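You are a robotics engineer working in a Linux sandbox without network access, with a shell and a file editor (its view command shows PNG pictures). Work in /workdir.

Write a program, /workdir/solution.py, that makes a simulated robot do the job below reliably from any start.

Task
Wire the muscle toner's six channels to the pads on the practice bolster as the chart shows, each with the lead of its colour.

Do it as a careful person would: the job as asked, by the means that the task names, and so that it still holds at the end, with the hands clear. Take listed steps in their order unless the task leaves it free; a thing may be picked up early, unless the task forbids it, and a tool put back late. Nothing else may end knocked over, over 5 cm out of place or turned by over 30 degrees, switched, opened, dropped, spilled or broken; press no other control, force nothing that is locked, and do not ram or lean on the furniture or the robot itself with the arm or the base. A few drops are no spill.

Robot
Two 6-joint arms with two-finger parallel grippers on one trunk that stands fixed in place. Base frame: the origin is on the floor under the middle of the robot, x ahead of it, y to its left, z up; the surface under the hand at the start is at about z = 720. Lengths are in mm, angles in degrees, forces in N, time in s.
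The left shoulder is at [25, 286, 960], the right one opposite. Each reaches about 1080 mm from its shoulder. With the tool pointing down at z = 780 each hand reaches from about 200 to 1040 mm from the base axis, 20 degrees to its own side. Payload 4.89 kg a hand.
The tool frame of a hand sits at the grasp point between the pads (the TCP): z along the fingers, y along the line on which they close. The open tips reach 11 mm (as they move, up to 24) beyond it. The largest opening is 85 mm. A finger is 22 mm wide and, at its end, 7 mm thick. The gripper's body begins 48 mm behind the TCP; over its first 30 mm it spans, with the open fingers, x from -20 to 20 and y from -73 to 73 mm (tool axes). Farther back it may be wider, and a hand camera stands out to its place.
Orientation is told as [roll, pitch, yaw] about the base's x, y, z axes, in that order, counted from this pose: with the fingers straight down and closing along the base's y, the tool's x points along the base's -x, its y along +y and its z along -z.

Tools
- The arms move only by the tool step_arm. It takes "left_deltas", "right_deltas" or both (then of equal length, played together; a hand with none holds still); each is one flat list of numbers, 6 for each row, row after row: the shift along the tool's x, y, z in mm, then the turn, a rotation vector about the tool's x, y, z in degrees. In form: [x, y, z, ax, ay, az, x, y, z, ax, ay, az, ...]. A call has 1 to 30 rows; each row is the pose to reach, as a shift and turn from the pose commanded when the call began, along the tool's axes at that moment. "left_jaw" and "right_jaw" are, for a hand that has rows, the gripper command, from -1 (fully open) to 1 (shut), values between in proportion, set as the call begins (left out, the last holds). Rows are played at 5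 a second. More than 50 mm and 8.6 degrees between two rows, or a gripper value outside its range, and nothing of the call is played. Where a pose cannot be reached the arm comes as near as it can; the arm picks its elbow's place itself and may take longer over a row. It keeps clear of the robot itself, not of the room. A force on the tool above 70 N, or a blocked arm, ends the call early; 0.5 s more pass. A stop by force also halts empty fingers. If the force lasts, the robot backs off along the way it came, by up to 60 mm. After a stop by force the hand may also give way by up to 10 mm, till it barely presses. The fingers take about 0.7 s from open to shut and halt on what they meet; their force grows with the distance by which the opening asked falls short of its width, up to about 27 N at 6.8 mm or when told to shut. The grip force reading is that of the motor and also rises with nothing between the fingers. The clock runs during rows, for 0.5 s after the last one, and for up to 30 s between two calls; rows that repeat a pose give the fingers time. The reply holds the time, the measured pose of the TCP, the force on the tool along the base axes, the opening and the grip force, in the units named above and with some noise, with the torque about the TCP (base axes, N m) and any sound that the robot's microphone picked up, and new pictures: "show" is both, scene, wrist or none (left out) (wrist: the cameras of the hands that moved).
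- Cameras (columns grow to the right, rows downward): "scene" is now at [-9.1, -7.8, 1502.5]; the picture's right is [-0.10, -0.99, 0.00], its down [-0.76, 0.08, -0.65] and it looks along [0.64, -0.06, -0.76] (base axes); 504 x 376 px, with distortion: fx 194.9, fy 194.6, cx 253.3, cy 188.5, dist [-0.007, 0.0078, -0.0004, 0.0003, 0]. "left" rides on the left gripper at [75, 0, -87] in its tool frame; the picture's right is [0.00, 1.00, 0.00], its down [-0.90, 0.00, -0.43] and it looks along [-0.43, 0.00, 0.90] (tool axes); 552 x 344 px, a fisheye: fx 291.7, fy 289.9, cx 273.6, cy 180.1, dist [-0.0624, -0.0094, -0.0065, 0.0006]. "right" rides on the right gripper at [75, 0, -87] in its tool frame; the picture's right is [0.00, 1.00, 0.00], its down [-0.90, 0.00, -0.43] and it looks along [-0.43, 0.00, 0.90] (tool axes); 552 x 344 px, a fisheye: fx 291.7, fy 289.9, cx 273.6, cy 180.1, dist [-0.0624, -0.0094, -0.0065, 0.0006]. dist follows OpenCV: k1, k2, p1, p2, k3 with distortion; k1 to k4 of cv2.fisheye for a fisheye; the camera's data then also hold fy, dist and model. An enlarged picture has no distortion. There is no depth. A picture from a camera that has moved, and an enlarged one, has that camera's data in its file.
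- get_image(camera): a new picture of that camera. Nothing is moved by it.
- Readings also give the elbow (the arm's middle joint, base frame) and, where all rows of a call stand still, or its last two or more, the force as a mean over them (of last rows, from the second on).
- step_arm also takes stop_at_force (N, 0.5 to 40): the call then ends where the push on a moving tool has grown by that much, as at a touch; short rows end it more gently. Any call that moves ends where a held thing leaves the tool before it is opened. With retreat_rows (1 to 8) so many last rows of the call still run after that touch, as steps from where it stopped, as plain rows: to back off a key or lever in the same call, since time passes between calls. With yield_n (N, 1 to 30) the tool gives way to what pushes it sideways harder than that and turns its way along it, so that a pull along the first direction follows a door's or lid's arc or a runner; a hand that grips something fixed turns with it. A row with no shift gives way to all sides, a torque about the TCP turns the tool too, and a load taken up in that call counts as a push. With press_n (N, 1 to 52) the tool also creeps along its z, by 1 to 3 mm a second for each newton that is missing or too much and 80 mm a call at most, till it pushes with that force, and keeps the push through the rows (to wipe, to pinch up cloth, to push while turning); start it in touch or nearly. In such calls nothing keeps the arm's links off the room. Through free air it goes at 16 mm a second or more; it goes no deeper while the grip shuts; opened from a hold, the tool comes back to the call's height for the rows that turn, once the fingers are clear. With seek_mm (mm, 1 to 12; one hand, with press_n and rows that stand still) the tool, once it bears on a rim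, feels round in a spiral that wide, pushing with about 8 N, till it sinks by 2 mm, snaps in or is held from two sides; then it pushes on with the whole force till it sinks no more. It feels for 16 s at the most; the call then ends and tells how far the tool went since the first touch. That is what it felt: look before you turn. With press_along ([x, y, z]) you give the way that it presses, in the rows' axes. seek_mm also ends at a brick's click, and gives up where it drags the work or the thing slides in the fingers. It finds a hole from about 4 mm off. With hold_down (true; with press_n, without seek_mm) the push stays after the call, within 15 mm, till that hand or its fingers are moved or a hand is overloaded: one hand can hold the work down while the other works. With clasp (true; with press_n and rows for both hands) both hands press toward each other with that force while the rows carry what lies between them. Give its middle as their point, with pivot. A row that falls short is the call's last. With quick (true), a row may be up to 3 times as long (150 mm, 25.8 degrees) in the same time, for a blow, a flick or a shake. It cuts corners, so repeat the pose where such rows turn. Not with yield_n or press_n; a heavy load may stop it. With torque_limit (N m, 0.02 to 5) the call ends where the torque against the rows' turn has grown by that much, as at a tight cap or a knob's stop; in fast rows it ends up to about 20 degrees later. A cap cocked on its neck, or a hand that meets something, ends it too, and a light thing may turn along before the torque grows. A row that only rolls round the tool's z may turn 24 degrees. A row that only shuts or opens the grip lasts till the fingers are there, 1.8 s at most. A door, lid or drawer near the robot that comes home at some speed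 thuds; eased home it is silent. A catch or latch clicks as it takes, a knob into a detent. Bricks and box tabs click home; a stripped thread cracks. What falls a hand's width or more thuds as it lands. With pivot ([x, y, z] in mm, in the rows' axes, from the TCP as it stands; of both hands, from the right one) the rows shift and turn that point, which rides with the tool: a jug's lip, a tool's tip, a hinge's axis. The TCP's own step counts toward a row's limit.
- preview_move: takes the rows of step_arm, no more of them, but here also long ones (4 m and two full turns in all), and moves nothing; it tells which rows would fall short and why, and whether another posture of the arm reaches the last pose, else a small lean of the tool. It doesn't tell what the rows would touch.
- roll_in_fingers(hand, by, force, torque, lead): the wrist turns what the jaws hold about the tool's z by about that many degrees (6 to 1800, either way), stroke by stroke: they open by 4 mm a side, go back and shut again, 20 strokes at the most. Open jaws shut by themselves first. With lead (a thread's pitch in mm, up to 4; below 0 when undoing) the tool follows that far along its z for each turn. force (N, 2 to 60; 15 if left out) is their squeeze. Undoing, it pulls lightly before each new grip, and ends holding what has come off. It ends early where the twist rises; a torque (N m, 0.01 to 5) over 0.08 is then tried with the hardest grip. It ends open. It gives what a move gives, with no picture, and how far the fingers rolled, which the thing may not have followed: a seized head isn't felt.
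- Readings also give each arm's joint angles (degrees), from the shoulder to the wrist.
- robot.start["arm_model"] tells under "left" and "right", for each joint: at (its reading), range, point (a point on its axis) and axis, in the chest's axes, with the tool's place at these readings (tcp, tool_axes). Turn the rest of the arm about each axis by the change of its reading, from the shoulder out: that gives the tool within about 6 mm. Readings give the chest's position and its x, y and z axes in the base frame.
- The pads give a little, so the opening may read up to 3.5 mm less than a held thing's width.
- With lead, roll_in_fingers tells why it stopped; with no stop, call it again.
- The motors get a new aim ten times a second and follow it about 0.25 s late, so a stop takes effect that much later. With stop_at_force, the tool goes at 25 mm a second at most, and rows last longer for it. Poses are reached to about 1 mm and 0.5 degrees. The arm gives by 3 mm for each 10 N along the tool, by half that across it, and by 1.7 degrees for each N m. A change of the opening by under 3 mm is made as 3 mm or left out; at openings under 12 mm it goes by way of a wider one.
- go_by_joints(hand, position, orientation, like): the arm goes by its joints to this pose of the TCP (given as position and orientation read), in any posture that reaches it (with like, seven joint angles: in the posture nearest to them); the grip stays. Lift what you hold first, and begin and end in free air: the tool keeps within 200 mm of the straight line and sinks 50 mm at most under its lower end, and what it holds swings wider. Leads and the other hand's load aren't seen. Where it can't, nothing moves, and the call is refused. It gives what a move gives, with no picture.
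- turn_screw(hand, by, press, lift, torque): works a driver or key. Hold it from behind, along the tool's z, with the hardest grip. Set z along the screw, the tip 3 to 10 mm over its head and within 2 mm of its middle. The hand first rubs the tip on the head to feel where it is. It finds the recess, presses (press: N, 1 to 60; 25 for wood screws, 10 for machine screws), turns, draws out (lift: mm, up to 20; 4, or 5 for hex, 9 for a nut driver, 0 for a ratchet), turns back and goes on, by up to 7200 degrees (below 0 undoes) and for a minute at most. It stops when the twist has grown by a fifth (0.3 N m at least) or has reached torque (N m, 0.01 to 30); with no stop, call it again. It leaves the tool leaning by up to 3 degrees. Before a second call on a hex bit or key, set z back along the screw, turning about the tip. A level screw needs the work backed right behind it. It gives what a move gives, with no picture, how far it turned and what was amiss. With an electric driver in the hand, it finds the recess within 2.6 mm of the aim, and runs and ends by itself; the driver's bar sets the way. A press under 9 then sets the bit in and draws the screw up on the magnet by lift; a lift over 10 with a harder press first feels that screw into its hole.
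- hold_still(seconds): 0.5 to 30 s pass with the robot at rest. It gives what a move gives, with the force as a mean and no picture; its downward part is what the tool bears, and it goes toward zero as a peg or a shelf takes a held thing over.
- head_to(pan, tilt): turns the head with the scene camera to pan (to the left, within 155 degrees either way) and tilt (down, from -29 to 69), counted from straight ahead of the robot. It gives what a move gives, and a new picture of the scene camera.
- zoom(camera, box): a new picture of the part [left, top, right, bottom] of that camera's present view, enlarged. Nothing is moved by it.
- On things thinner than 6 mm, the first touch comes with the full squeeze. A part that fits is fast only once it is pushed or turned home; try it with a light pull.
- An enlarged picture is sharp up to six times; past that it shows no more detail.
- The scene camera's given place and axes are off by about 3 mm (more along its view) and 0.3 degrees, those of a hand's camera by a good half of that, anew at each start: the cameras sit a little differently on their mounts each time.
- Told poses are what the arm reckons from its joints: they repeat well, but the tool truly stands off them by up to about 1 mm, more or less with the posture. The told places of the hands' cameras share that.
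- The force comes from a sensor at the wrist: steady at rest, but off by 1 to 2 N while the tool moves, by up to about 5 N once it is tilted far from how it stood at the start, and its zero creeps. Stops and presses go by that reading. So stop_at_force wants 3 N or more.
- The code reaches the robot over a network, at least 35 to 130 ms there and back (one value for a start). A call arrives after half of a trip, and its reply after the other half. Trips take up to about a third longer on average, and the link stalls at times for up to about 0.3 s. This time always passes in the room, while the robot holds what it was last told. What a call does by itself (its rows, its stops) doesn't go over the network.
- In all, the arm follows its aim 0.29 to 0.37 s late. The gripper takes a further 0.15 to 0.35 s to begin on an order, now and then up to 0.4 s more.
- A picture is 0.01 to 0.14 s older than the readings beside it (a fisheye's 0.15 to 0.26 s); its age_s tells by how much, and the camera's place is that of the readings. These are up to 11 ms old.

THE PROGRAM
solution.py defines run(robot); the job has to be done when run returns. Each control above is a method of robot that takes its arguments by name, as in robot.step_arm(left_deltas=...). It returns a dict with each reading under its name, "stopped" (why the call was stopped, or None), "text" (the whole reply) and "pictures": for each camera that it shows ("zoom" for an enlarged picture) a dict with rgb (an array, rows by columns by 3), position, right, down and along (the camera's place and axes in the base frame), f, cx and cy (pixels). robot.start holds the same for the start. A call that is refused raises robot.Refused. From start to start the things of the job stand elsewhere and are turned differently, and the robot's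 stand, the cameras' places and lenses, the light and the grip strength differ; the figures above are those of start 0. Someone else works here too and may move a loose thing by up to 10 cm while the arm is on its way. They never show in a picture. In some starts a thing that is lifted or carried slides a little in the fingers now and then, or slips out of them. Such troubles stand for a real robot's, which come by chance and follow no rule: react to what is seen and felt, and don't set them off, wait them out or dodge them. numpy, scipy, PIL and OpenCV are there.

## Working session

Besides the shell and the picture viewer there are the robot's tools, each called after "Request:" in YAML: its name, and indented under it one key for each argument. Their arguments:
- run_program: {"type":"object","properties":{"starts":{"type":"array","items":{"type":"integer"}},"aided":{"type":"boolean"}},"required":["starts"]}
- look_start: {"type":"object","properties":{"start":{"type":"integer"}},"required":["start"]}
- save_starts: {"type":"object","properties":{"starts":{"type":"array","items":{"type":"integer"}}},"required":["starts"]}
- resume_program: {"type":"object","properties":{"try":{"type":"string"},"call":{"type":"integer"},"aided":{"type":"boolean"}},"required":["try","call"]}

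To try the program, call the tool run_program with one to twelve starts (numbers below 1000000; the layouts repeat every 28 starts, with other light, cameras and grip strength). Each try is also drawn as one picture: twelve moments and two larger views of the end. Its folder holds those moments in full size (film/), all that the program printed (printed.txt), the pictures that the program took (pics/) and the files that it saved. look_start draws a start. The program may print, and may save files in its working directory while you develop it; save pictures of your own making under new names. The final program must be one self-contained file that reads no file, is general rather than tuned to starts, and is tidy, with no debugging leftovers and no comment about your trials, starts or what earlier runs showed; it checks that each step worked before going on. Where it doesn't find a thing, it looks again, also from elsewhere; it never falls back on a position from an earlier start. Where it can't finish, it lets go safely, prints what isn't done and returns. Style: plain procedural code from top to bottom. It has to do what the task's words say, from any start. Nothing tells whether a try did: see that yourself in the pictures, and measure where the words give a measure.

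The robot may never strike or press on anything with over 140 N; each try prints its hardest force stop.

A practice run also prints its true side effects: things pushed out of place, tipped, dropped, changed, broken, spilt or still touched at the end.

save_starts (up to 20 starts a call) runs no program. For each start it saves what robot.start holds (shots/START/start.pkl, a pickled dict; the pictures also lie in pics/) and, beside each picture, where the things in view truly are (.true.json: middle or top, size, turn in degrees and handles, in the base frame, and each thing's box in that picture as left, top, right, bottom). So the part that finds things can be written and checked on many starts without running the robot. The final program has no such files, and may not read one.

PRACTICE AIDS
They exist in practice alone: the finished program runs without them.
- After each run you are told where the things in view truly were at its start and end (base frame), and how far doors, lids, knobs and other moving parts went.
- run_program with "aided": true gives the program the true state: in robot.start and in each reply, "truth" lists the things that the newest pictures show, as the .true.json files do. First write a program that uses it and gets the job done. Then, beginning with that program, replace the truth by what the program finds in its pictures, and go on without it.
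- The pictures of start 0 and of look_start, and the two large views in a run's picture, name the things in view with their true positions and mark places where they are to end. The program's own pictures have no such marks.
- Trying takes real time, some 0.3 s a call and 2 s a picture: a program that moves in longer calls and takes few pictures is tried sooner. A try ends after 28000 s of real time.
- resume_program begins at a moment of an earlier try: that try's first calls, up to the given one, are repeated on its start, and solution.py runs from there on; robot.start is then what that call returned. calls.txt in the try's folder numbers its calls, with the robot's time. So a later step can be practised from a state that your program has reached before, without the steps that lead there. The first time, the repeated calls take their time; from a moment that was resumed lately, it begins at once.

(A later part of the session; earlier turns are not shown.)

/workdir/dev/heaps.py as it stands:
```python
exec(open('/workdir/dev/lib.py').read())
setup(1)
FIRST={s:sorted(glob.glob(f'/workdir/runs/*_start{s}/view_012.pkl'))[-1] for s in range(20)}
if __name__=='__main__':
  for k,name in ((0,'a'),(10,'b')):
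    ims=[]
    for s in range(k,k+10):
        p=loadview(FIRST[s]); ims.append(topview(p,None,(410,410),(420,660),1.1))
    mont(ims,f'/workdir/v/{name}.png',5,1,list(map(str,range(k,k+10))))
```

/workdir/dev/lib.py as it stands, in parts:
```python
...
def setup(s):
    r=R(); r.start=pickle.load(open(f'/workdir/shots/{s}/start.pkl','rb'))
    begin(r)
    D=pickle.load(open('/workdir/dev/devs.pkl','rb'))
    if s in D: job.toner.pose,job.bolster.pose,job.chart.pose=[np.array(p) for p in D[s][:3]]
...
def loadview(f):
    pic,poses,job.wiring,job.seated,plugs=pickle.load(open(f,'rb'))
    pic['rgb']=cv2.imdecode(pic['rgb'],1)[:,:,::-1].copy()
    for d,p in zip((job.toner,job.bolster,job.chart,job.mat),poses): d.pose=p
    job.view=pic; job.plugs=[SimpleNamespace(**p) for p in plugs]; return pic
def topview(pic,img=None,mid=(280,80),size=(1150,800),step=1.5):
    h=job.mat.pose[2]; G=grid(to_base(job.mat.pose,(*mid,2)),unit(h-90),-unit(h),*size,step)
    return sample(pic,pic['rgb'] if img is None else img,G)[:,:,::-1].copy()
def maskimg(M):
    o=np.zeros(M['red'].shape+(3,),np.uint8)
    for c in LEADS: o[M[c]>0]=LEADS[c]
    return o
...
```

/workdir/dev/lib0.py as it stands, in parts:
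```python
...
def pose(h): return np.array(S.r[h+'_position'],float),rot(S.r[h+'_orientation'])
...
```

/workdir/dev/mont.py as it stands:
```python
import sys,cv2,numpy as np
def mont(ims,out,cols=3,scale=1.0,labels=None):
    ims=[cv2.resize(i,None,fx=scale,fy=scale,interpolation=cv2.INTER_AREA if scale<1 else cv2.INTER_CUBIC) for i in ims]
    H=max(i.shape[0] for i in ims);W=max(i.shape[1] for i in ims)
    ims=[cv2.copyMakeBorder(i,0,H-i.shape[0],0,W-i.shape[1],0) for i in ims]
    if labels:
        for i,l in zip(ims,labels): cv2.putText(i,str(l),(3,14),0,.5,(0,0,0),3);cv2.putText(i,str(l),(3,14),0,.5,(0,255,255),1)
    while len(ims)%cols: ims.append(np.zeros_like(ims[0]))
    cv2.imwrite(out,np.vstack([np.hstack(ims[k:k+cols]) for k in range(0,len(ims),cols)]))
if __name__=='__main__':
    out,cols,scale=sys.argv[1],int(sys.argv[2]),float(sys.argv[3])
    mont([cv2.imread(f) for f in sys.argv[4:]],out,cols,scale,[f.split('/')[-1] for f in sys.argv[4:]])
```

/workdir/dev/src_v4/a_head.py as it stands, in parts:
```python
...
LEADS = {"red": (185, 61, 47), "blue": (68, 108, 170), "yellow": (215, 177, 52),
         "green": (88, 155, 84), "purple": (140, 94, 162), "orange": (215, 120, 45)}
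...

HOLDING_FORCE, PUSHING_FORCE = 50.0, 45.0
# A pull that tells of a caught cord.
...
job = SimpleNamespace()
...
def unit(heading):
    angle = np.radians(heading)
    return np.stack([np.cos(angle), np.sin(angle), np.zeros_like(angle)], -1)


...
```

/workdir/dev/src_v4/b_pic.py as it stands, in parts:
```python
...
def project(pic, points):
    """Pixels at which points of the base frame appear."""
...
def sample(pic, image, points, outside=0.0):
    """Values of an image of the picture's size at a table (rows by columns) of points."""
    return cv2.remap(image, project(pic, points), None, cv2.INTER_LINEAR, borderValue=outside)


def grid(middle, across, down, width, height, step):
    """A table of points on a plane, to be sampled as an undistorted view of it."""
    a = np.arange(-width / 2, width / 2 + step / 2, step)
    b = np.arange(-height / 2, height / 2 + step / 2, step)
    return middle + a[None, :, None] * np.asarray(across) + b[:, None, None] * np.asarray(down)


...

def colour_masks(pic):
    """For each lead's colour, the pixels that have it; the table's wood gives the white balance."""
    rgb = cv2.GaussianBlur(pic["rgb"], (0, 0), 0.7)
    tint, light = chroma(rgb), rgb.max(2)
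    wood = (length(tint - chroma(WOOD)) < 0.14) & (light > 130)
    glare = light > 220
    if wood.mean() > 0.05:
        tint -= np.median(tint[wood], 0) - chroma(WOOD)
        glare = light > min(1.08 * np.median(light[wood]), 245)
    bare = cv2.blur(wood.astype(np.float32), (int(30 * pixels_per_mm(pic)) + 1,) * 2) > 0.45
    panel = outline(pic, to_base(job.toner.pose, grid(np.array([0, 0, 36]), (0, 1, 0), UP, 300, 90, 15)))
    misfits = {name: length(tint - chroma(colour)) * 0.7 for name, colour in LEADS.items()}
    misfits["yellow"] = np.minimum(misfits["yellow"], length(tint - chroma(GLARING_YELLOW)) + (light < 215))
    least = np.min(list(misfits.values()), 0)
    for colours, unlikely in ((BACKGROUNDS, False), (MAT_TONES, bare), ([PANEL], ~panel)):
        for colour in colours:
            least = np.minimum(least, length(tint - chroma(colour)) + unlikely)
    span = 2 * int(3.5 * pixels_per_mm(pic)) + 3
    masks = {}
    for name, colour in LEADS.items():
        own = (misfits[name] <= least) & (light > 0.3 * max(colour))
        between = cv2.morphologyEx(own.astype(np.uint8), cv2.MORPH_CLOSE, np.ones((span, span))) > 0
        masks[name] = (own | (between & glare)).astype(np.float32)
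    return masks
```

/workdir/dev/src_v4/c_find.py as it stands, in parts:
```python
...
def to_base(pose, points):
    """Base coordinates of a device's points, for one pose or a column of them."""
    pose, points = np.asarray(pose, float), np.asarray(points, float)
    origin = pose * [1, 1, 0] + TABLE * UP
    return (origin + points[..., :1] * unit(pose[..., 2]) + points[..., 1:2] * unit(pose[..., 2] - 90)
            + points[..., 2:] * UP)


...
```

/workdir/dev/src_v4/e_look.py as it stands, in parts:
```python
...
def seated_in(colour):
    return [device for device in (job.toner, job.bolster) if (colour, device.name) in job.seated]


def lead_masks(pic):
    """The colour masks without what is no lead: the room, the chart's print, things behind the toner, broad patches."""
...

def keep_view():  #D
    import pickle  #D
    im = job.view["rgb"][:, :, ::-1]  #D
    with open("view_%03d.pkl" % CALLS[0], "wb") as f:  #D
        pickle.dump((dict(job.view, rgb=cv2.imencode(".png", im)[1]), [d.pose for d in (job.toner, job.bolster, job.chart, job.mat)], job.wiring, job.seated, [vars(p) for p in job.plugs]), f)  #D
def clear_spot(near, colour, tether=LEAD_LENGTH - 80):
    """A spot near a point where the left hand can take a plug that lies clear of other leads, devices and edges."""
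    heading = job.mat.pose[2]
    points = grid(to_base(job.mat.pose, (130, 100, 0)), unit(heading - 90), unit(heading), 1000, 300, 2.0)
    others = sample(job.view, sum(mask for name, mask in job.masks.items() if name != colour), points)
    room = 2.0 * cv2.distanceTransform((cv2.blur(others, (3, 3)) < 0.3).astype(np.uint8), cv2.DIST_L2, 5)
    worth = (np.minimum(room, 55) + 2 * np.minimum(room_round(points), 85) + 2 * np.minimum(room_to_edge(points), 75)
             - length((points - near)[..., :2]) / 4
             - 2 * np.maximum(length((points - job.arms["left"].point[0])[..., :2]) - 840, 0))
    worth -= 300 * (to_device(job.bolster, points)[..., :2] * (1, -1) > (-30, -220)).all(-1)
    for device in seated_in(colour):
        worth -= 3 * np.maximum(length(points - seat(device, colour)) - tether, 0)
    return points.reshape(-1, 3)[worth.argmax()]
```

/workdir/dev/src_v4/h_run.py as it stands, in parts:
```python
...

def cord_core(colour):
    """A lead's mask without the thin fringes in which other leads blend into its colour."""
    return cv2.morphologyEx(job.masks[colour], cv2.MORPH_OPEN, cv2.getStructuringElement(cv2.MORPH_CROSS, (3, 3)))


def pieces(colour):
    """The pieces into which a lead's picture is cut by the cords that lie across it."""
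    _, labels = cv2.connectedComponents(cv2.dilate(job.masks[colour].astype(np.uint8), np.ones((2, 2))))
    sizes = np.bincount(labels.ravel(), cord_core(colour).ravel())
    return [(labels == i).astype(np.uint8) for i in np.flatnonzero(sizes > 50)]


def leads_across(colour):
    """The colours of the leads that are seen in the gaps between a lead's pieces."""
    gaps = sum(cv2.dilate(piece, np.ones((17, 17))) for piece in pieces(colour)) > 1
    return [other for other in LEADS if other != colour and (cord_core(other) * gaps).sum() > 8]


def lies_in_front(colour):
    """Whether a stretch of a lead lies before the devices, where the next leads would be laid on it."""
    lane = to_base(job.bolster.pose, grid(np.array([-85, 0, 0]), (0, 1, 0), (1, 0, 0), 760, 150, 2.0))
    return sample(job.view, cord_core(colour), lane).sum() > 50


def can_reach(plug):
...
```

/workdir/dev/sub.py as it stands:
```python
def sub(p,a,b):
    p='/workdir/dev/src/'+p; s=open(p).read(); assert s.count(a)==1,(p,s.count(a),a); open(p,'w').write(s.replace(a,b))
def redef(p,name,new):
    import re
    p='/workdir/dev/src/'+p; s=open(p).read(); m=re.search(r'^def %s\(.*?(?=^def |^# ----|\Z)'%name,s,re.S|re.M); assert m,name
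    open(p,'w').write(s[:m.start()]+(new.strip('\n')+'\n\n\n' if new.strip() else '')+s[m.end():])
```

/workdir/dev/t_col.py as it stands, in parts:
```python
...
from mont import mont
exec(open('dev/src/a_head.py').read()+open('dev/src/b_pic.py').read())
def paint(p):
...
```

```bash
cd /workdir && ls -d runs/*_start7 runs/*_start2; for r in 029_start7 040_start2 040_start16; do echo $r; grep -v '  plug\|locate\|chart\|seats\|bolster' runs/$r/log.txt | sed -n '5,42p' | cut -c1-190 | awk '/PICK|close/{exit} {print}'; done; python - <<'E'
exec(open('/workdir/dev/lib.py').read())
setup(1); ims=[]
for s in (2,7,16):
    p=loadview(f'/workdir/runs/040_start{s}/view_012.pkl'); c=project(p,to_base(job.toner.pose,(60,-40,50))).astype(int)
    ims.append(p['rgb'][max(c[1]-130,0):c[1]+130,max(c[0]-280,0):c[0]+300,::-1].copy())
mont(ims,'/workdir/v/a.png',2,1.5)
E
```

```text
runs/011_start2
runs/011_start7
runs/015_start2
runs/015_start7
runs/023_start7
runs/029_start2
runs/034_start2
runs/040_start2
runs/040_start7
029_start7
040_start2
6#12 fit toner [960.2, 412.8, -47.0] by [0.3, 0.3, 0.0] score 0.4
6#12 DRAW 16.0
29#13   move left [1033.0, 563.0, 891.0] off [0.8, -3.1, 0.4] [20.0, -52.0, -57.0] F [0.7, -1.2, 0.2] w 0.0 j7 -57.7 
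30#14   move left [1096.0, 524.0, 845.0] off [-0.2, 0.2, 0.5] [20.0, -52.0, -57.0] F [0.0, -1.1, 0.3] w 0.0 j7 -53.5 
33#15   move left [1096.0, 524.0, 810.0] off [-1.2, 0.8, 2.4] [20.0, -52.0, -57.0] F [-0.4, -0.8, 4.4] w 0.0 j7 -53.6 
34#16   shift left [-40.2, -37.5, 0.0] at [1094.0, 524.1, 812.3] F [-1.1, -2.4, 3.6] w 0.0 stopped in row 2 (left hand): the force on the tool changed by as much as was asked; the commanded 
36#17   shift left [-15.4, -14.3, 0.0] at [1081.3, 515.5, 814.1] F [13.8, 11.0, 7.3] w 0.0 
38#18   shift left [11.0, 10.2, 0.0] at [1088.4, 521.0, 812.5] F [-5.7, -0.2, 4.9] w 0.0 
39#19   shift left [-62.5, 39.0, 81.6] at [1027.2, 558.1, 890.5] F [0.7, -1.6, -1.0] w 0.0 
43#20   move left [430.0, 440.0, 980.0] off [0.4, 1.0, 0.5] [0.0, -0.0, -45.0] F [0.7, -0.3, -0.4] w 0.0 j7 -69.4 
43#26 fit toner [957.4, 410.9, -46.4] by [-2.8, -1.9, 0.5] score 0.4
43#26 DRAW 14.0
54#27   move left [1029.0, 562.0, 891.0] off [-0.4, -1.5, -4.5] [20.0, -52.0, -56.0] F [0.4, -1.0, -0.1] w 0.0 j7 -57.3 
56#28   move left [1092.0, 523.0, 845.0] off [-0.2, 0.2, -0.1] [20.0, -52.0, -56.0] F [0.0, -1.1, 0.4] w 0.0 j7 -53.0 
59#29   move left [1092.0, 523.0, 810.0] off [-0.2, 0.8, 2.3] [21.0, -52.0, -57.0] F [-0.2, -0.8, 3.8] w 0.0 j7 -53.2 
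60#30   shift left [-39.9, -37.9, 0.0] at [1090.8, 523.4, 812.3] F [-0.2, -1.6, 2.7] w 0.0 stopped in row 3 (left hand): the force on the tool changed by as much as was asked; the commanded 
62#31   shift left [-13.8, -13.1, 0.0] at [1079.5, 515.1, 814.1] F [13.9, 9.6, 7.0] w 0.0 
64#32   shift left [10.9, 10.3, 0.0] at [1086.7, 520.9, 812.8] F [-5.4, -0.1, 5.4] w 0.0 
65#33   shift left [-62.9, 38.5, 81.6] at [1024.8, 558.8, 890.2] F [0.9, -1.0, 0.1] w 0.0 
69#34   move left [430.0, 440.0, 980.0] off [-0.3, 1.6, 1.3] [0.0, -0.0, -45.0] F [0.7, -0.2, -0.5] w 0.0 j7 -70.0 
69#40 fit toner [955.9, 410.2, -46.3] by [-1.6, -0.6, 0.2] score 0.4
69#40 DRAW 12.0
80#41   move left [1027.0, 561.0, 891.0] off [-1.2, 2.7, -3.9] [19.0, -52.0, -56.0] F [0.4, -0.8, -0.1] w 0.0 j7 -57.1 
82#42   move left [1090.0, 523.0, 845.0] off [0.7, -0.0, 0.1] [20.0, -52.0, -56.0] F [1.1, -0.9, 0.6] w 0.0 j7 -52.8 
85#43   move left [1090.0, 523.0, 810.0] off [-0.8, 0.4, 2.5] [20.0, -52.0, -56.0] F [0.7, -1.0, 0.9] w 0.0 j7 -52.6 stopped in row 5 (left hand): the force on the tool changed by as much as
86#44   shift left [7.2, 6.9, 12.0] at [1096.4, 529.6, 824.7] F [0.3, -1.1, -0.3] w 0.0 
88#45   move left [1097.0, 530.0, 810.0] off [0.1, 0.6, -0.4] [20.0, -52.0, -56.0] F [0.5, -0.8, 0.8] w 0.0 j7 -52.8 
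89#46   shift left [-39.8, -38.0, 0.0] at [1086.6, 523.2, 812.5] F [0.7, -1.5, 0.5] w 0.0 stopped in row 5 (left hand): the force on the tool changed by as much as was asked; the commanded p
92#47   shift left [-12.3, -11.7, 0.0] at [1076.2, 516.4, 814.1] F [12.5, 10.1, 3.8] w 0.0 
93#48   shift left [10.8, 10.4, 0.0] at [1084.9, 522.1, 812.4] F [0.4, -1.6, 1.2] w 0.0 
94#49   shift left [-63.0, 38.3, 81.6] at [1021.5, 560.3, 892.7] F [1.4, -1.4, 0.0] w 0.0 
98#50   move left [430.0, 440.0, 980.0] off [0.2, 0.7, -1.4] [0.0, -0.0, -45.0] F [0.5, 0.1, -0.1] w 0.0 j7 -69.5 
98#56 fit toner [953.4, 408.7, -45.8] by [-2.5, -1.6, 0.5] score 0.41
110#57   move left [480.0, -103.0, 859.0] off [-0.4, -0.8, 0.9] [0.0, -0.0, 148.0] F [0.3, 0.3, 0.3] w 20.8 j7 -172.0 
111#58   move left [480.0, -103.0, 809.0] off [-0.4, 0.3, -0.2] [0.0, 0.0, 148.0] F [0.9, 0.4, 0.5] w 20.8 j7 -171.9 
040_start16
6#12 fit toner [964.8, 420.4, -43.8] by [0.3, 0.0, 0.1] score 0.49
6#12 DRAW 28.0
31#13   move left [1029.0, 574.0, 891.0] off [1.0, -1.3, 1.3] [20.0, -52.0, -54.0] F [0.2, -1.1, -0.2] w 0.0 j7 -55.2 
33#14   move left [1094.0, 539.0, 845.0] off [-0.1, -0.6, -0.8] [20.0, -53.0, -54.0] F [-0.1, -1.3, 0.1] w 0.0 j7 -50.4 
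36#15   move left [1094.0, 539.0, 810.0] off [-0.4, 0.2, -0.7] [20.0, -52.0, -54.0] F [-0.3, -1.1, -0.3] w 0.0 j7 -50.9 
38#16   shift left [-38.1, -39.7, 0.0] at [1074.3, 520.2, 809.8] F [-0.1, -1.1, 0.5] w 0.0 stopped in row 8 (left hand): the force on the tool changed by as much as was asked; the commanded 
40#17   shift left [-22.9, -23.8, 0.0] at [1055.5, 508.4, 814.4] F [21.0, 24.8, 5.4] w 0.0 
42#18   shift left [10.4, 10.8, 0.0] at [1061.7, 507.8, 811.8] F [-4.1, 1.1, 2.9] w 0.0 
44#19   shift left [-64.6, 35.5, 81.6] at [998.4, 541.4, 891.1] F [-0.1, -0.9, -0.3] w 0.0 
47#20   move left [430.0, 440.0, 980.0] off [0.0, 0.6, -0.6] [0.0, 0.0, -45.0] F [0.8, -0.1, 0.0] w 0.0 j7 -69.4 
47#26 fit toner [951.6, 404.8, -40.4] by [-13.1, -15.6, 3.4] score 0.53
47#26 DRAW 10.0
59#27   move left [1007.0, 562.0, 891.0] off [-1.2, 0.9, -2.4] [20.0, -52.0, -50.0] F [0.2, -1.1, -0.5] w 0.0 j7 -51.1 
61#28   move left [1073.0, 531.0, 845.0] off [-0.2, -0.1, 0.3] [20.0, -52.0, -50.0] F [-0.5, -0.9, 0.0] w 0.0 j7 -47.1 
63#29   move left [1073.0, 531.0, 810.0] off [0.5, 0.6, 0.2] [20.0, -52.0, -51.0] F [-0.1, -1.1, 0.0] w 0.0 j7 -47.4 
66#30   shift left [-35.7, -41.9, 0.0] at [1055.6, 510.4, 810.8] F [1.3, -0.2, -0.2] w 0.0 stopped in row 8 (left hand): the force on the tool changed by as much as was asked; the commanded 
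68#31   shift left [-9.7, -11.4, 0.0] at [1049.2, 511.1, 811.6] F [16.9, 26.0, 1.8] w 0.0 
69#32   shift left [9.7, 11.4, 0.0] at [1054.6, 510.5, 811.3] F [-3.0, 0.3, 2.7] w 0.0 
72#33   shift left [-66.6, 31.7, 81.6] at [988.9, 541.2, 891.7] F [0.5, -1.1, -0.6] w 0.0 
75#34   move left [430.0, 440.0, 980.0] off [0.0, -1.0, -0.6] [0.0, -0.0, -45.0] F [-0.6, -0.1, -0.3] w 0.0 j7 -69.2 
75#40 fit toner [948.2, 403.5, -39.0] by [-3.4, -1.2, 1.4] score 0.54
75#40 DRAW 4.0
86#41   move left [1000.0, 562.0, 891.0] off [-0.1, -0.1, -3.2] [20.0, -52.0, -49.0] F [0.2, -0.9, 0.3] w 0.0 j7 -49.8 
87#42   move left [1067.0, 532.0, 845.0] off [-0.1, 0.2, 1.4] [21.0, -52.0, -49.0] F [0.0, -0.4, -0.3] w 0.0 j7 -45.9 
90#43   move left [1067.0, 532.0, 810.0] off [0.5, 0.2, -0.4] [21.0, -52.0, -49.0] F [0.0, -1.1, 0.5] w 0.0 j7 -45.8 
92#44   shift left [-34.6, -42.7, 0.0] at [1050.6, 511.7, 808.7] F [0.3, -1.1, 0.6] w 0.0 stopped in row 7 (left hand): the force on the tool changed by as much as was asked; the commanded p
94#45   shift left [-5.7, -7.0, 0.0] at [1049.4, 511.9, 809.6] F [18.8, 14.0, -0.9] w 0.0 
95#46   shift left [9.4, 11.6, 0.0] at [1054.5, 516.6, 809.0] F [-0.5, -0.9, -0.2] w 0.0 
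97#47   shift left [-67.3, 30.0, 81.6] at [987.2, 547.0, 891.0] F [0.4, -0.5, -0.7] w 0.0 
100#48   move left [430.0, 440.0, 980.0] off [-0.5, -0.5, -0.8] [0.0, -0.0, -45.0] F [0.3, 0.3, -0.2] w 0.0 j7 -69.4 
100#54 fit toner [947.6, 403.5, -38.9] by [-0.6, 0.0, 0.2] score 0.53
112#55   move left [493.0, 66.0, 859.0] off [-1.1, 0.3, -1.1] [-0.0, -0.0, 172.0] F [0.0, 0.3, -0.1] w 20.9 j7 -162.6 
114#56   move left [493.0, 66.0, 809.0] off [-0.0, 0.7, 0.1] [0.0, -0.0, 172.0] F [0.6, -0.1, 0.2] w 20.9 j7 -162.8 grep: runs/029_start7/log.txt: No such file or directory
```

View /workdir/v/a.png

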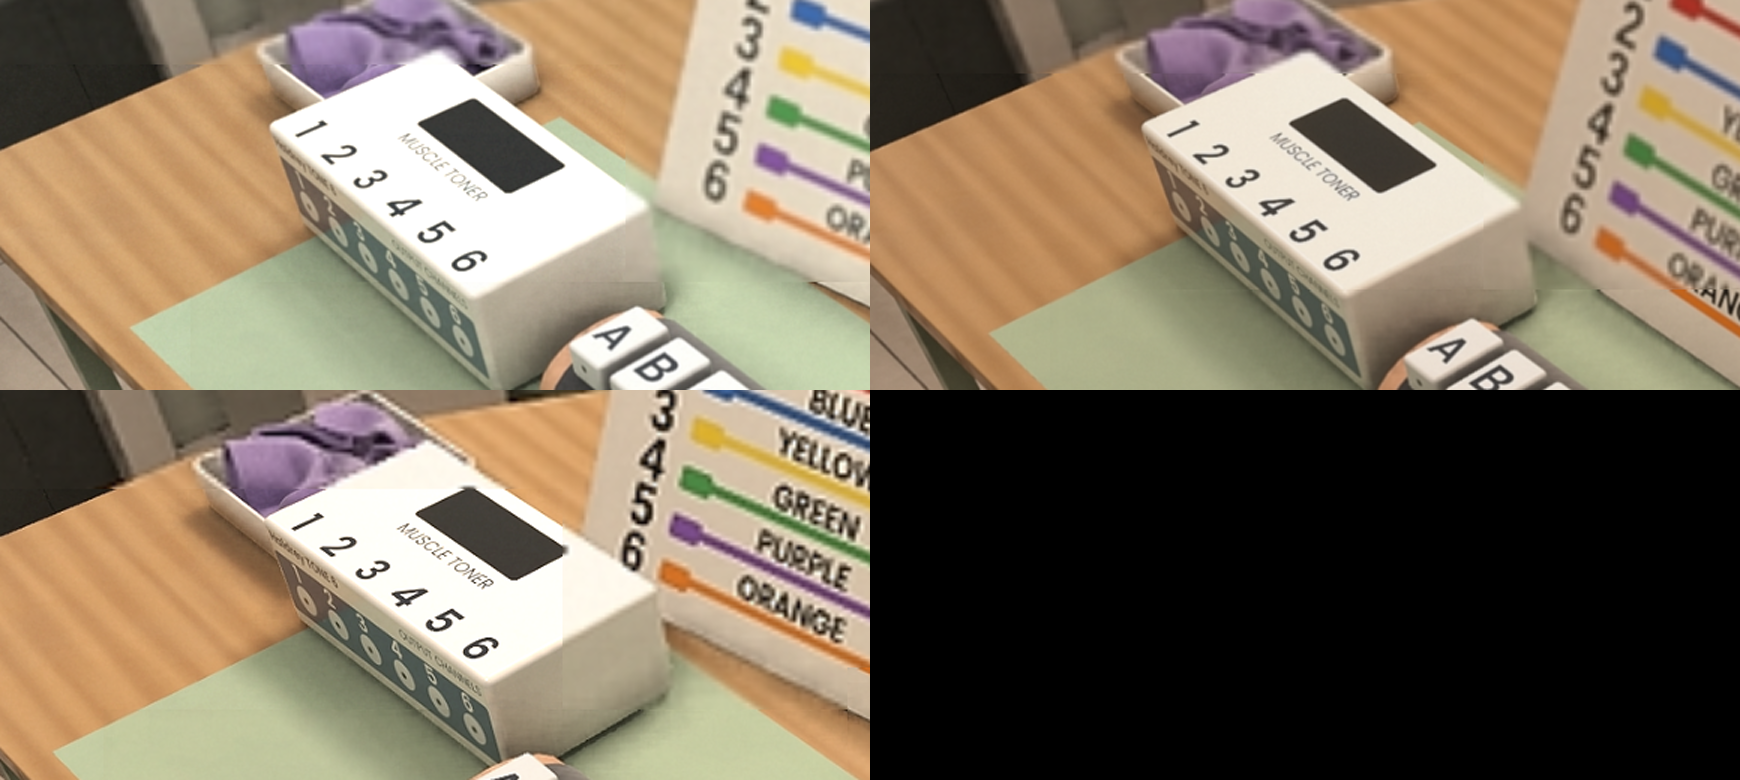

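```bash
cd /workdir && cat > dev/t_nb.py <<'E'
__name__='x'
exec(open('/workdir/dev/heaps.py').read())
for s in range(20):
    p=loadview(FIRST[s]); job.masks=lead_masks(p)
    C={c:cord_core(c) for c in LEADS}
    D={c:cv2.dilate(C[c],np.ones((3,3))) for c in LEADS}
    out=[]
    L=list(LEADS)
    for i,a in enumerate(L):
        for b in L[i+1:]:
            n=int((D[a]*D[b]).sum())
            if n: out.append(f'{a[0]}{b[0]}:{n}')
    print(s,' '.join(out),'|',' '.join(f'{c[0]}{len(pieces(c))}' for c in LEADS))
E
python dev/t_nb.py
```

```text
0 rb:12 rg:20 rp:97 bp:278 yp:4 yo:7 | r5 b1 y3 g3 p3 o1
1 rp:83 ro:77 bg:50 yo:12 po:7 | r4 b1 y1 g3 p2 o3
2 rp:717 bp:24 bo:4 yp:17 | r2 b2 y1 g1 p3 o5
3 rb:5 rp:91 ro:85 bg:93 bp:73 yp:8 po:6 | r3 b2 y4 g3 p3 o4
4 rp:15 ro:251 yp:64 yo:45 po:12 | r3 b1 y3 g1 p6 o1
5 bp:20 bo:1 | r1 b1 y1 g1 p1 o4
6 ro:97 bg:57 | r1 b1 y1 g1 p1 o2
7 rp:60 ro:43 bp:7 bo:5 yp:38 | r2 b2 y1 g1 p3 o2
8 ry:31 rp:190 ro:27 bg:349 bo:10 yo:73 po:51 | r4 b2 y1 g3 p3 o5
9 rb:26 rp:48 ro:394 bp:55 po:14 | r3 b2 y1 g1 p3 o1
10 ro:32 bg:41 bo:4 | r1 b1 y1 g2 p1 o2
11 ro:201 bg:143 yp:35 po:22 | r1 b1 y2 g4 p2 o3
12 rg:4 rp:1 ro:77 bg:216 bp:8 go:6 po:14 | r3 b6 y2 g1 p2 o4
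13 bg:26 bp:4 bo:1 yo:7 | r1 b2 y1 g1 p1 o4
14 ro:147 bg:148 | r3 b3 y1 g1 p1 o1
15 rp:254 ro:108 bg:130 bp:9 go:15 po:1 | r4 b5 y1 g6 p3 o2
16 ry:4 bg:203 yp:35 yo:4 | r2 b3 y2 g2 p2 o1
17 rp:1 ro:59 yp:18 | r1 b1 y2 g1 p2 o2
18 rp:35 ro:65 bg:231 yp:49 go:22 | r1 b3 y2 g3 p1 o4
19 rb:10 rp:118 ro:35 bp:181 bo:5 go:39 | r7 b1 y1 g1 p1 o3
```

```bash
cd /workdir && cat > dev/t_nb.py <<'E'
__name__='x'
exec(open('/workdir/dev/heaps.py').read())
ims=[]
for s in range(20):
    p=loadview(FIRST[s]); job.masks=lead_masks(p)
    C={c:cord_core(c) for c in LEADS}
    D={c:cv2.dilate(C[c],np.ones((7,7))) for c in LEADS}
    out=[]
    L=list(LEADS)
    for i,a in enumerate(L):
        for b in L[i+1:]:
            n=int((D[a]*D[b]).sum())
            if n: out.append(f'{a[0]}{b[0]}:{n}')
    print(s,' '.join(out),'|',' '.join(f'{c[0]}<{"".join(o[0] for o in leads_across(c))}' for c in LEADS))
    if s in (2,5,8,9,11,13,15,16,17,18): ims.append(topview(p,maskimg(job.masks),(430,430),(340,600),0.9))
mont(ims,'/workdir/v/a.png',5,1)
E
python dev/t_nb.py
```

```text
0 rb:426 rg:521 rp:465 bp:1012 bo:14 yp:352 yo:50 | r<g b< y<p g<r p<y o<
1 rp:488 ro:310 bg:291 yp:132 yo:49 po:245 | r<p b< y< g<b p<ro o<p
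2 rp:2756 bp:163 bo:292 yp:200 po:46 | r<p b<po y< g< p<r o<bp
3 rb:306 rp:440 ro:488 bg:577 bp:399 bo:58 yp:247 gp:6 po:252 | r<o b<rp y<p g< p<o o<p
4 rp:290 ro:860 yp:1014 yo:274 po:507 | r<o b< y<o g< p<yo o<
5 ro:30 bp:77 bo:309 yp:59 | r< b< y< g< p< o<b
6 rp:6 ro:448 bg:294 | r< b< y< g< p< o<
7 rp:286 ro:275 bp:49 bo:245 yp:822 po:86 | r<o b< y< g< p<y o<
8 ry:299 rp:923 ro:139 bg:1722 bo:423 yo:313 go:82 po:875 | r<p b<g y< g<b p<ro o<bp
9 rb:255 rp:261 ro:1266 bp:279 po:333 | r<bo b<rp y< g< p<o o<
10 rp:109 ro:206 bg:252 bo:331 | r< b< y< g< p< o<
11 rp:37 ro:867 bg:777 yp:541 po:623 | r< b< y<p g<b p< o<
12 rb:80 rg:89 rp:46 ro:484 bg:1102 bp:98 bo:229 gp:20 go:162 po:229 | r<o b<g y< g< p< o<rbgp
13 rp:91 bg:151 bp:40 bo:109 yo:53 po:108 | r< b< y< g< p< o<
14 ro:613 bg:557 | r<o b<g y< g< p< o<
15 rp:1121 ro:698 bg:682 bp:109 bo:185 go:373 po:169 | r<po b<g y< g<bo p<r o<
16 ry:74 bg:1038 yp:564 yo:56 | r<y b<g y<p g<b p< o<
17 rp:87 ro:230 yp:349 | r< b< y< g< p<y o<
18 rp:164 ro:259 bg:1149 bo:51 yp:630 yo:34 go:260 | r< b<g y<p g<b p< o<g
19 rb:381 rp:716 ro:182 bp:729 bo:640 go:255 | r<bp b< y< g< p< o<b
```

View /workdir/v/a.png

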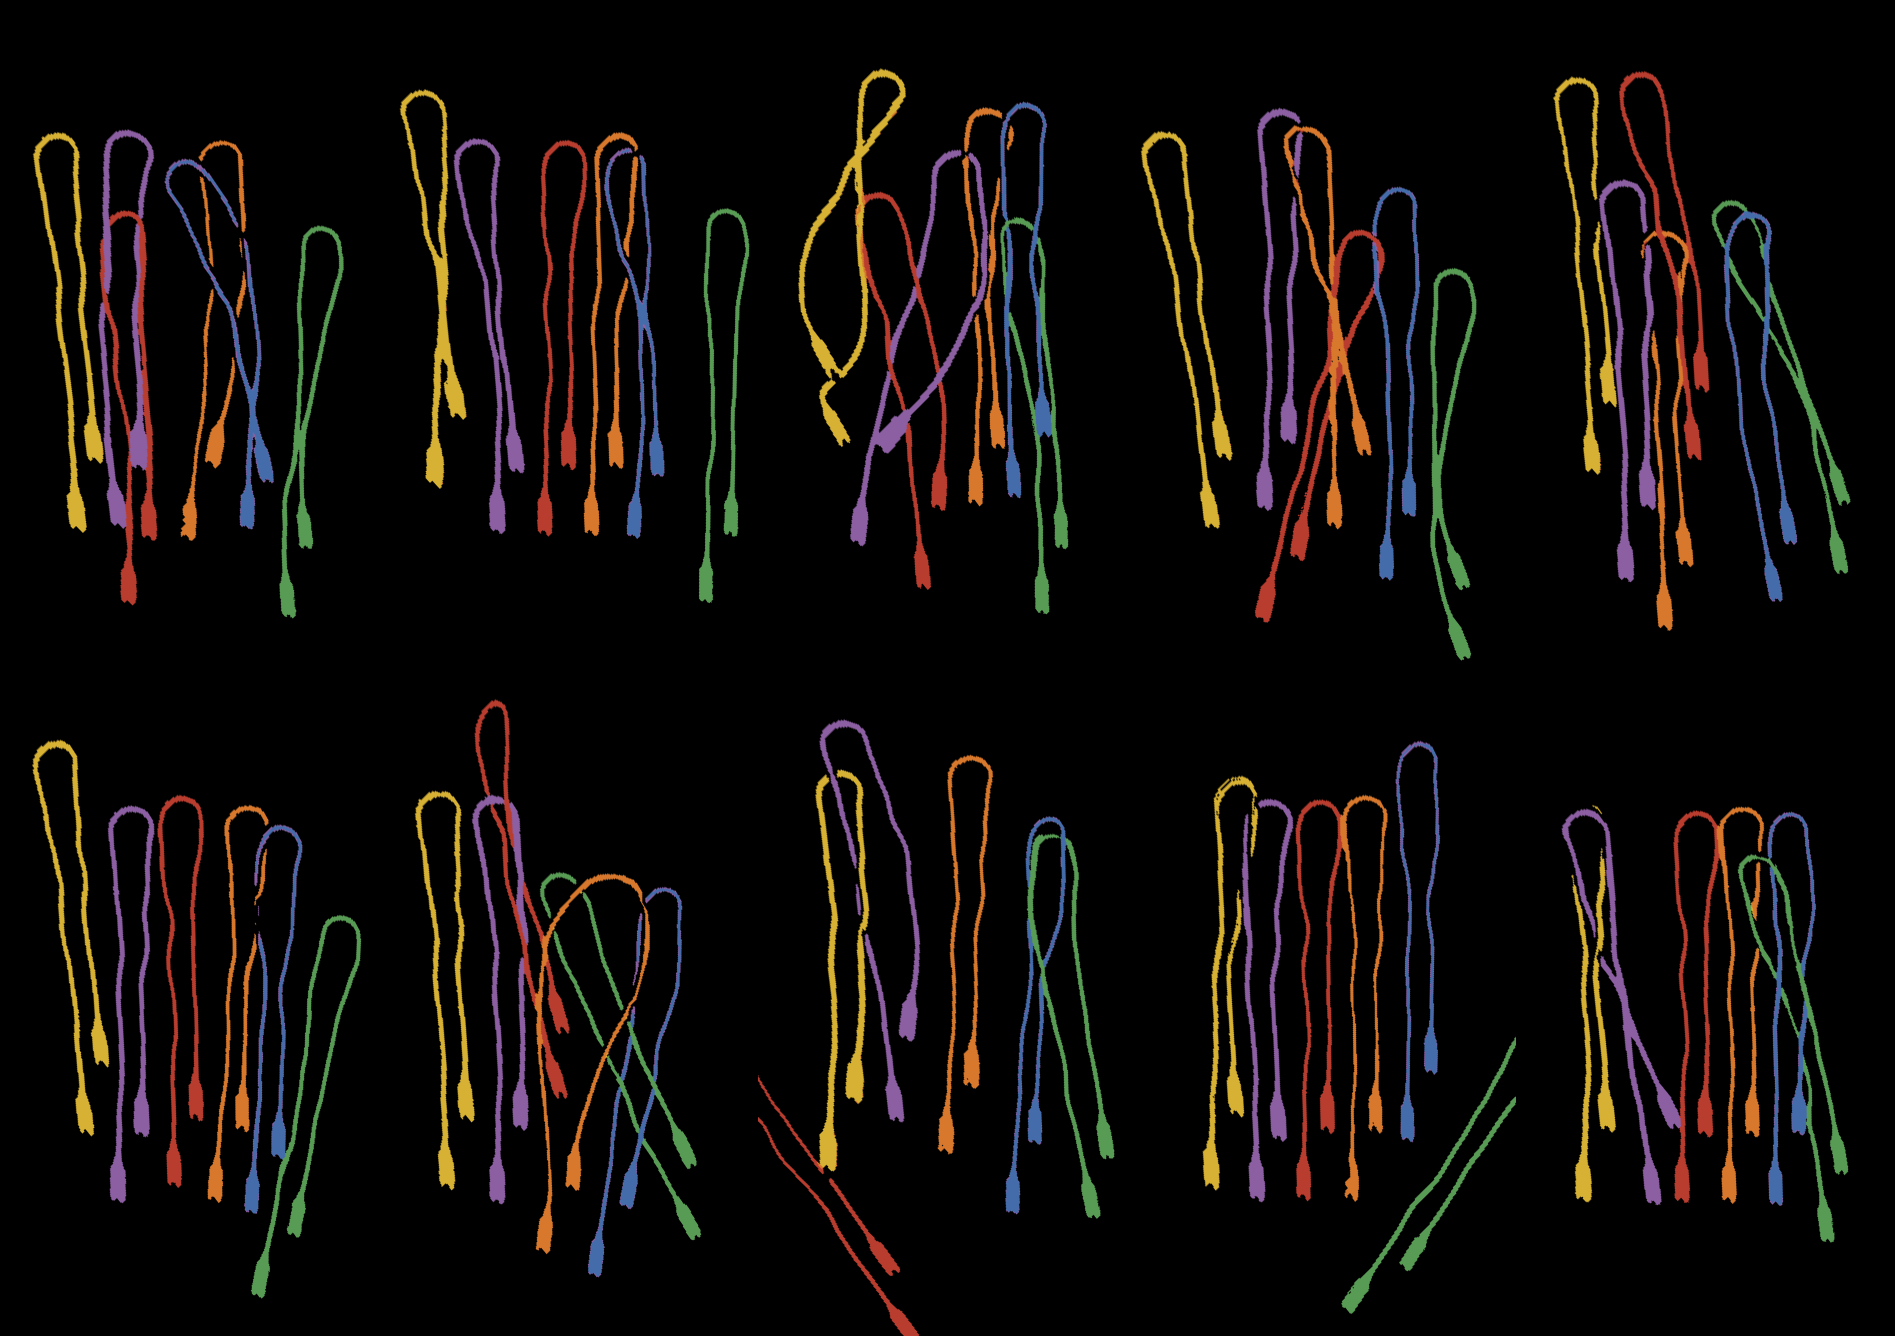

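```bash
cd /workdir && cat > dev/t_nb.py <<'E'
__name__='x'
exec(open('/workdir/dev/heaps.py').read())
ims=[]
def spread(c):
    own=sum(pieces(c)).astype(np.float32)
    h=job.mat.pose[2]
    top=sample(job.view,own,grid(to_base(job.mat.pose,(350,300,2)),unit(h-90),-unit(h),800,900,2.0))>0.3
    return cv2.morphologyEx(top.astype(np.uint8),cv2.MORPH_CLOSE,cv2.getStructuringElement(cv2.MORPH_ELLIPSE,(81,81)))
for s in range(20):
    p=loadview(FIRST[s]); job.masks=lead_masks(p)
    D={c:cv2.dilate(spread(c),None) for c in LEADS}
    out=[]
    L=list(LEADS)
    for i,a in enumerate(L):
        for b in L[i+1:]:
            n=int((D[a]*D[b]).sum())
            if n: out.append(f'{a[0]}{b[0]}:{n}')
    print(s,' '.join(out),'|',' '.join(f'{c[0]}{len(pieces(c))}<{"".join(o[0] for o in leads_across(c))}' for c in LEADS))
E
python dev/t_nb.py
```

```text
0 rb:277 rg:582 rp:391 bp:285 yp:643 po:137 | r5<g b1< y3<p g3<r p3<y o1<
1 rp:340 ro:116 bg:841 yp:21 po:310 | r4<p b1< y1< g3<b p2<ro o3<p
2 rp:2047 bo:1082 yp:34 | r2<p b2<po y1< g1< p3<r o5<bp
3 rb:594 ro:1492 bg:561 bo:26 yp:1255 po:849 | r3<o b2<rp y4<p g3< p3<o o4<p
4 rp:116 ro:479 yp:1225 yo:1556 po:1296 | r3<o b1< y3<o g1< p6<yo o1<
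5 bo:674 | r1< b1< y1< g1< p1< o4<b
6 ro:94 bg:89 | r1< b1< y1< g1< p1< o2<
7 rp:53 ro:75 bo:275 yp:1132 | r2<o b2< y1< g1< p3<y o2<
8 ry:109 rp:1172 bg:1503 bo:215 go:7 po:736 | r4<p b2<g y1< g3<b p3<ro o5<bp
9 rb:187 ro:504 po:297 | r3<bo b2<rp y1< g1< p3<o o1<
10 ro:47 bg:54 bo:57 | r1< b1< y1< g2< p1< o2<
11 rp:3 ro:464 bg:833 yp:104 po:102 | r1< b1< y2<p g4<b p2< o3<
12 rg:21 rp:665 ro:617 bg:823 bp:160 bo:357 go:641 po:45 | r3<o b6<g y2< g1< p2< o4<rbgp
13 rp:13 bg:39 bo:198 | r1< b2< y1< g1< p1< o4<
14 ro:473 bg:479 | r3<o b3<g y1< g1< p1< o1<
15 rp:718 ro:833 bg:620 bo:272 go:1471 | r4<po b5<g y1< g6<bo p3<r o2<
16 ry:22 bg:1085 yp:744 | r2<y b3<g y2<p g2<b p2< o1<
17 rp:8 ro:60 yp:302 | r1< b1< y2< g1< p2<y o2<
18 rp:33 ro:66 bg:1025 bo:2 yp:528 go:381 | r1< b3<g y2<p g3<b p1< o4<g
19 rb:1556 rp:263 ro:99 bp:216 bo:1493 go:62 | r7<bp b1< y1< g1< p1< o3<b
```

```bash
cd /workdir && cat > dev/x.py <<'E'
exec(open('/workdir/dev/sub.py').read())
sub('a_head.py','HOLDING_FORCE, PUSHING_FORCE = 50.0, 45.0','HOLDING_FORCE, PUSHING_FORCE, PINNING_FORCE = 50.0, 45.0, 12.0')
sub('b_pic.py','''def colour_masks(pic):''','''def core_of(mask):
    """A colour's mask without the thin fringes in which other colours blend into it."""
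    return cv2.morphologyEx(mask, cv2.MORPH_OPEN, cv2.getStructuringElement(cv2.MORPH_CROSS, (3, 3)))


def distance_from(mask, step):
    return step * cv2.distanceTransform(np.uint8(~mask), cv2.DIST_L2, 5)


def colour_masks(pic):''')
sub('e_look.py','room = 2.0 * cv2.distanceTransform((cv2.blur(others, (3, 3)) < 0.3).astype(np.uint8), cv2.DIST_L2, 5)','room = distance_from(cv2.blur(others, (3, 3)) > 0.3, 2.0)')
for n in ('cord_core','pieces','leads_across'): redef('h_run.py',n,'')
sub('h_run.py','cord_core(colour)','core_of(job.masks[colour])')
sub('e_look.py','def keep_view():  #D','''def pieces(colour):
    """The pieces into which a lead's picture is cut by the cords that lie across it."""
    others = cv2.dilate(sum(core_of(mask) for name, mask in job.masks.items() if name != colour), None, iterations=2)
    _, labels = cv2.connectedComponents(cv2.dilate(job.masks[colour].astype(np.uint8), np.ones((2, 2))))
    sizes = np.bincount(labels.ravel(), (core_of(job.masks[colour]) * (others == 0)).ravel())
    return [np.float32(labels == i) for i in np.flatnonzero(sizes > 25)]


def overlaps():
    """For each loose lead, the areas that its loop shares with those of the other loose leads."""
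    points = grid(to_base(job.mat.pose, (350, 300, 2)), (1, 0, 0), (0, 1, 0), 1000, 1000, 2.0)
    loops = {}
    for colour in LEADS:
        cord = sample(job.view, sum(pieces(colour), 0 * job.masks[colour]), points) > 0.3
        loops[colour] = (distance_from(distance_from(cord, 2.0) > 80, 2.0) > 80) & (not seated_in(colour))
    return {colour: {other: 4 * (loops[colour] & loops[other]).sum() for other in LEADS if other != colour} for colour in LEADS}


def keep_view():  #D''')
E
python dev/x.py; cat > dev/t_nb.py <<'E'
__name__='x'
exec(open('/workdir/dev/heaps.py').read())
import time
for s in range(20):
    p=loadview(FIRST[s]); job.masks=lead_masks(p)
    t=time.time(); O=overlaps(); t=time.time()-t
    L=list(LEADS)
    out=[f'{a[0]}{b[0]}:{O[a][b]}' for i,a in enumerate(L) for b in L[i+1:] if O[a][b]]
    print(s,' '.join(out),'|',' '.join(f'{c[0]}{len(pieces(c))}' for c in LEADS),round(t,1),p['rgb'].shape)
E
python dev/t_nb.py
```

```text
0 rb:704 rg:1740 yp:1880 | r5 b1 y3 g3 p2 o2 0.2 (1072, 1437, 3)
1 rp:660 ro:24 bg:2604 po:860 | r3 b1 y1 g3 p2 o3 0.2 (1055, 1415, 3)
2 rp:6776 bo:3376 yp:4 | r2 b2 y1 g1 p3 o5 0.2 (1012, 1357, 3)
3 rb:1808 ro:4560 bg:1588 yp:4052 po:2648 | r3 b2 y4 g3 p3 o4 0.2 (1059, 1420, 3)
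4 rp:36 ro:1212 yp:3640 yo:5216 po:3932 | r3 b1 y3 g1 p6 o2 0.2 (1018, 1364, 3)
5 bo:2044 | r1 b1 y1 g1 p1 o4 0.2 (1064, 1426, 3)
6 ro:92 bg:40 | r1 b1 y1 g1 p1 o3 0.2 (1055, 1414, 3)
7 rp:44 ro:100 bo:688 yp:3632 | r2 b2 y1 g1 p3 o2 0.2 (1003, 1345, 3)
8 ry:16 rp:3900 bg:4912 bo:396 po:2208 | r4 b2 y1 g3 p3 o5 0.2 (1058, 1419, 3)
9 rb:408 ro:1244 po:740 | r3 b2 y1 g1 p3 o1 0.2 (1016, 1362, 3)
10 ro:32 bg:36 | r1 b1 y1 g2 p1 o2 0.2 (1067, 1431, 3)
11 ro:1144 bg:2100 yp:12 po:4 | r1 b1 y2 g3 p2 o3 0.2 (1016, 1362, 3)
12 rp:2052 ro:1852 bg:2504 bp:320 bo:1540 go:1972 po:24 | r3 b7 y2 g1 p2 o5 0.2 (1012, 1357, 3)
13 bg:12 bo:352 | r1 b2 y1 g1 p1 o4 0.2 (1074, 1439, 3)
14 ro:1188 bg:1328 | r3 b3 y1 g1 p1 o1 0.2 (1010, 1354, 3)
15 rp:2052 ro:2528 bg:1852 bo:604 go:4916 | r4 b5 y1 g6 p3 o2 0.2 (1067, 1430, 3)
16 bg:3492 yp:2472 | r2 b3 y2 g2 p3 o3 0.2 (1059, 1420, 3)
17 ro:60 yp:704 | r1 b1 y2 g1 p2 o2 0.2 (1018, 1365, 3)
18 rp:20 ro:64 bg:2928 yp:1536 go:1036 | r1 b3 y2 g3 p1 o4 0.2 (1064, 1426, 3)
19 rb:5168 rp:680 ro:92 bp:312 bo:4728 go:20 | r7 b1 y1 g1 p1 o3 0.2 (1058, 1419, 3)
```

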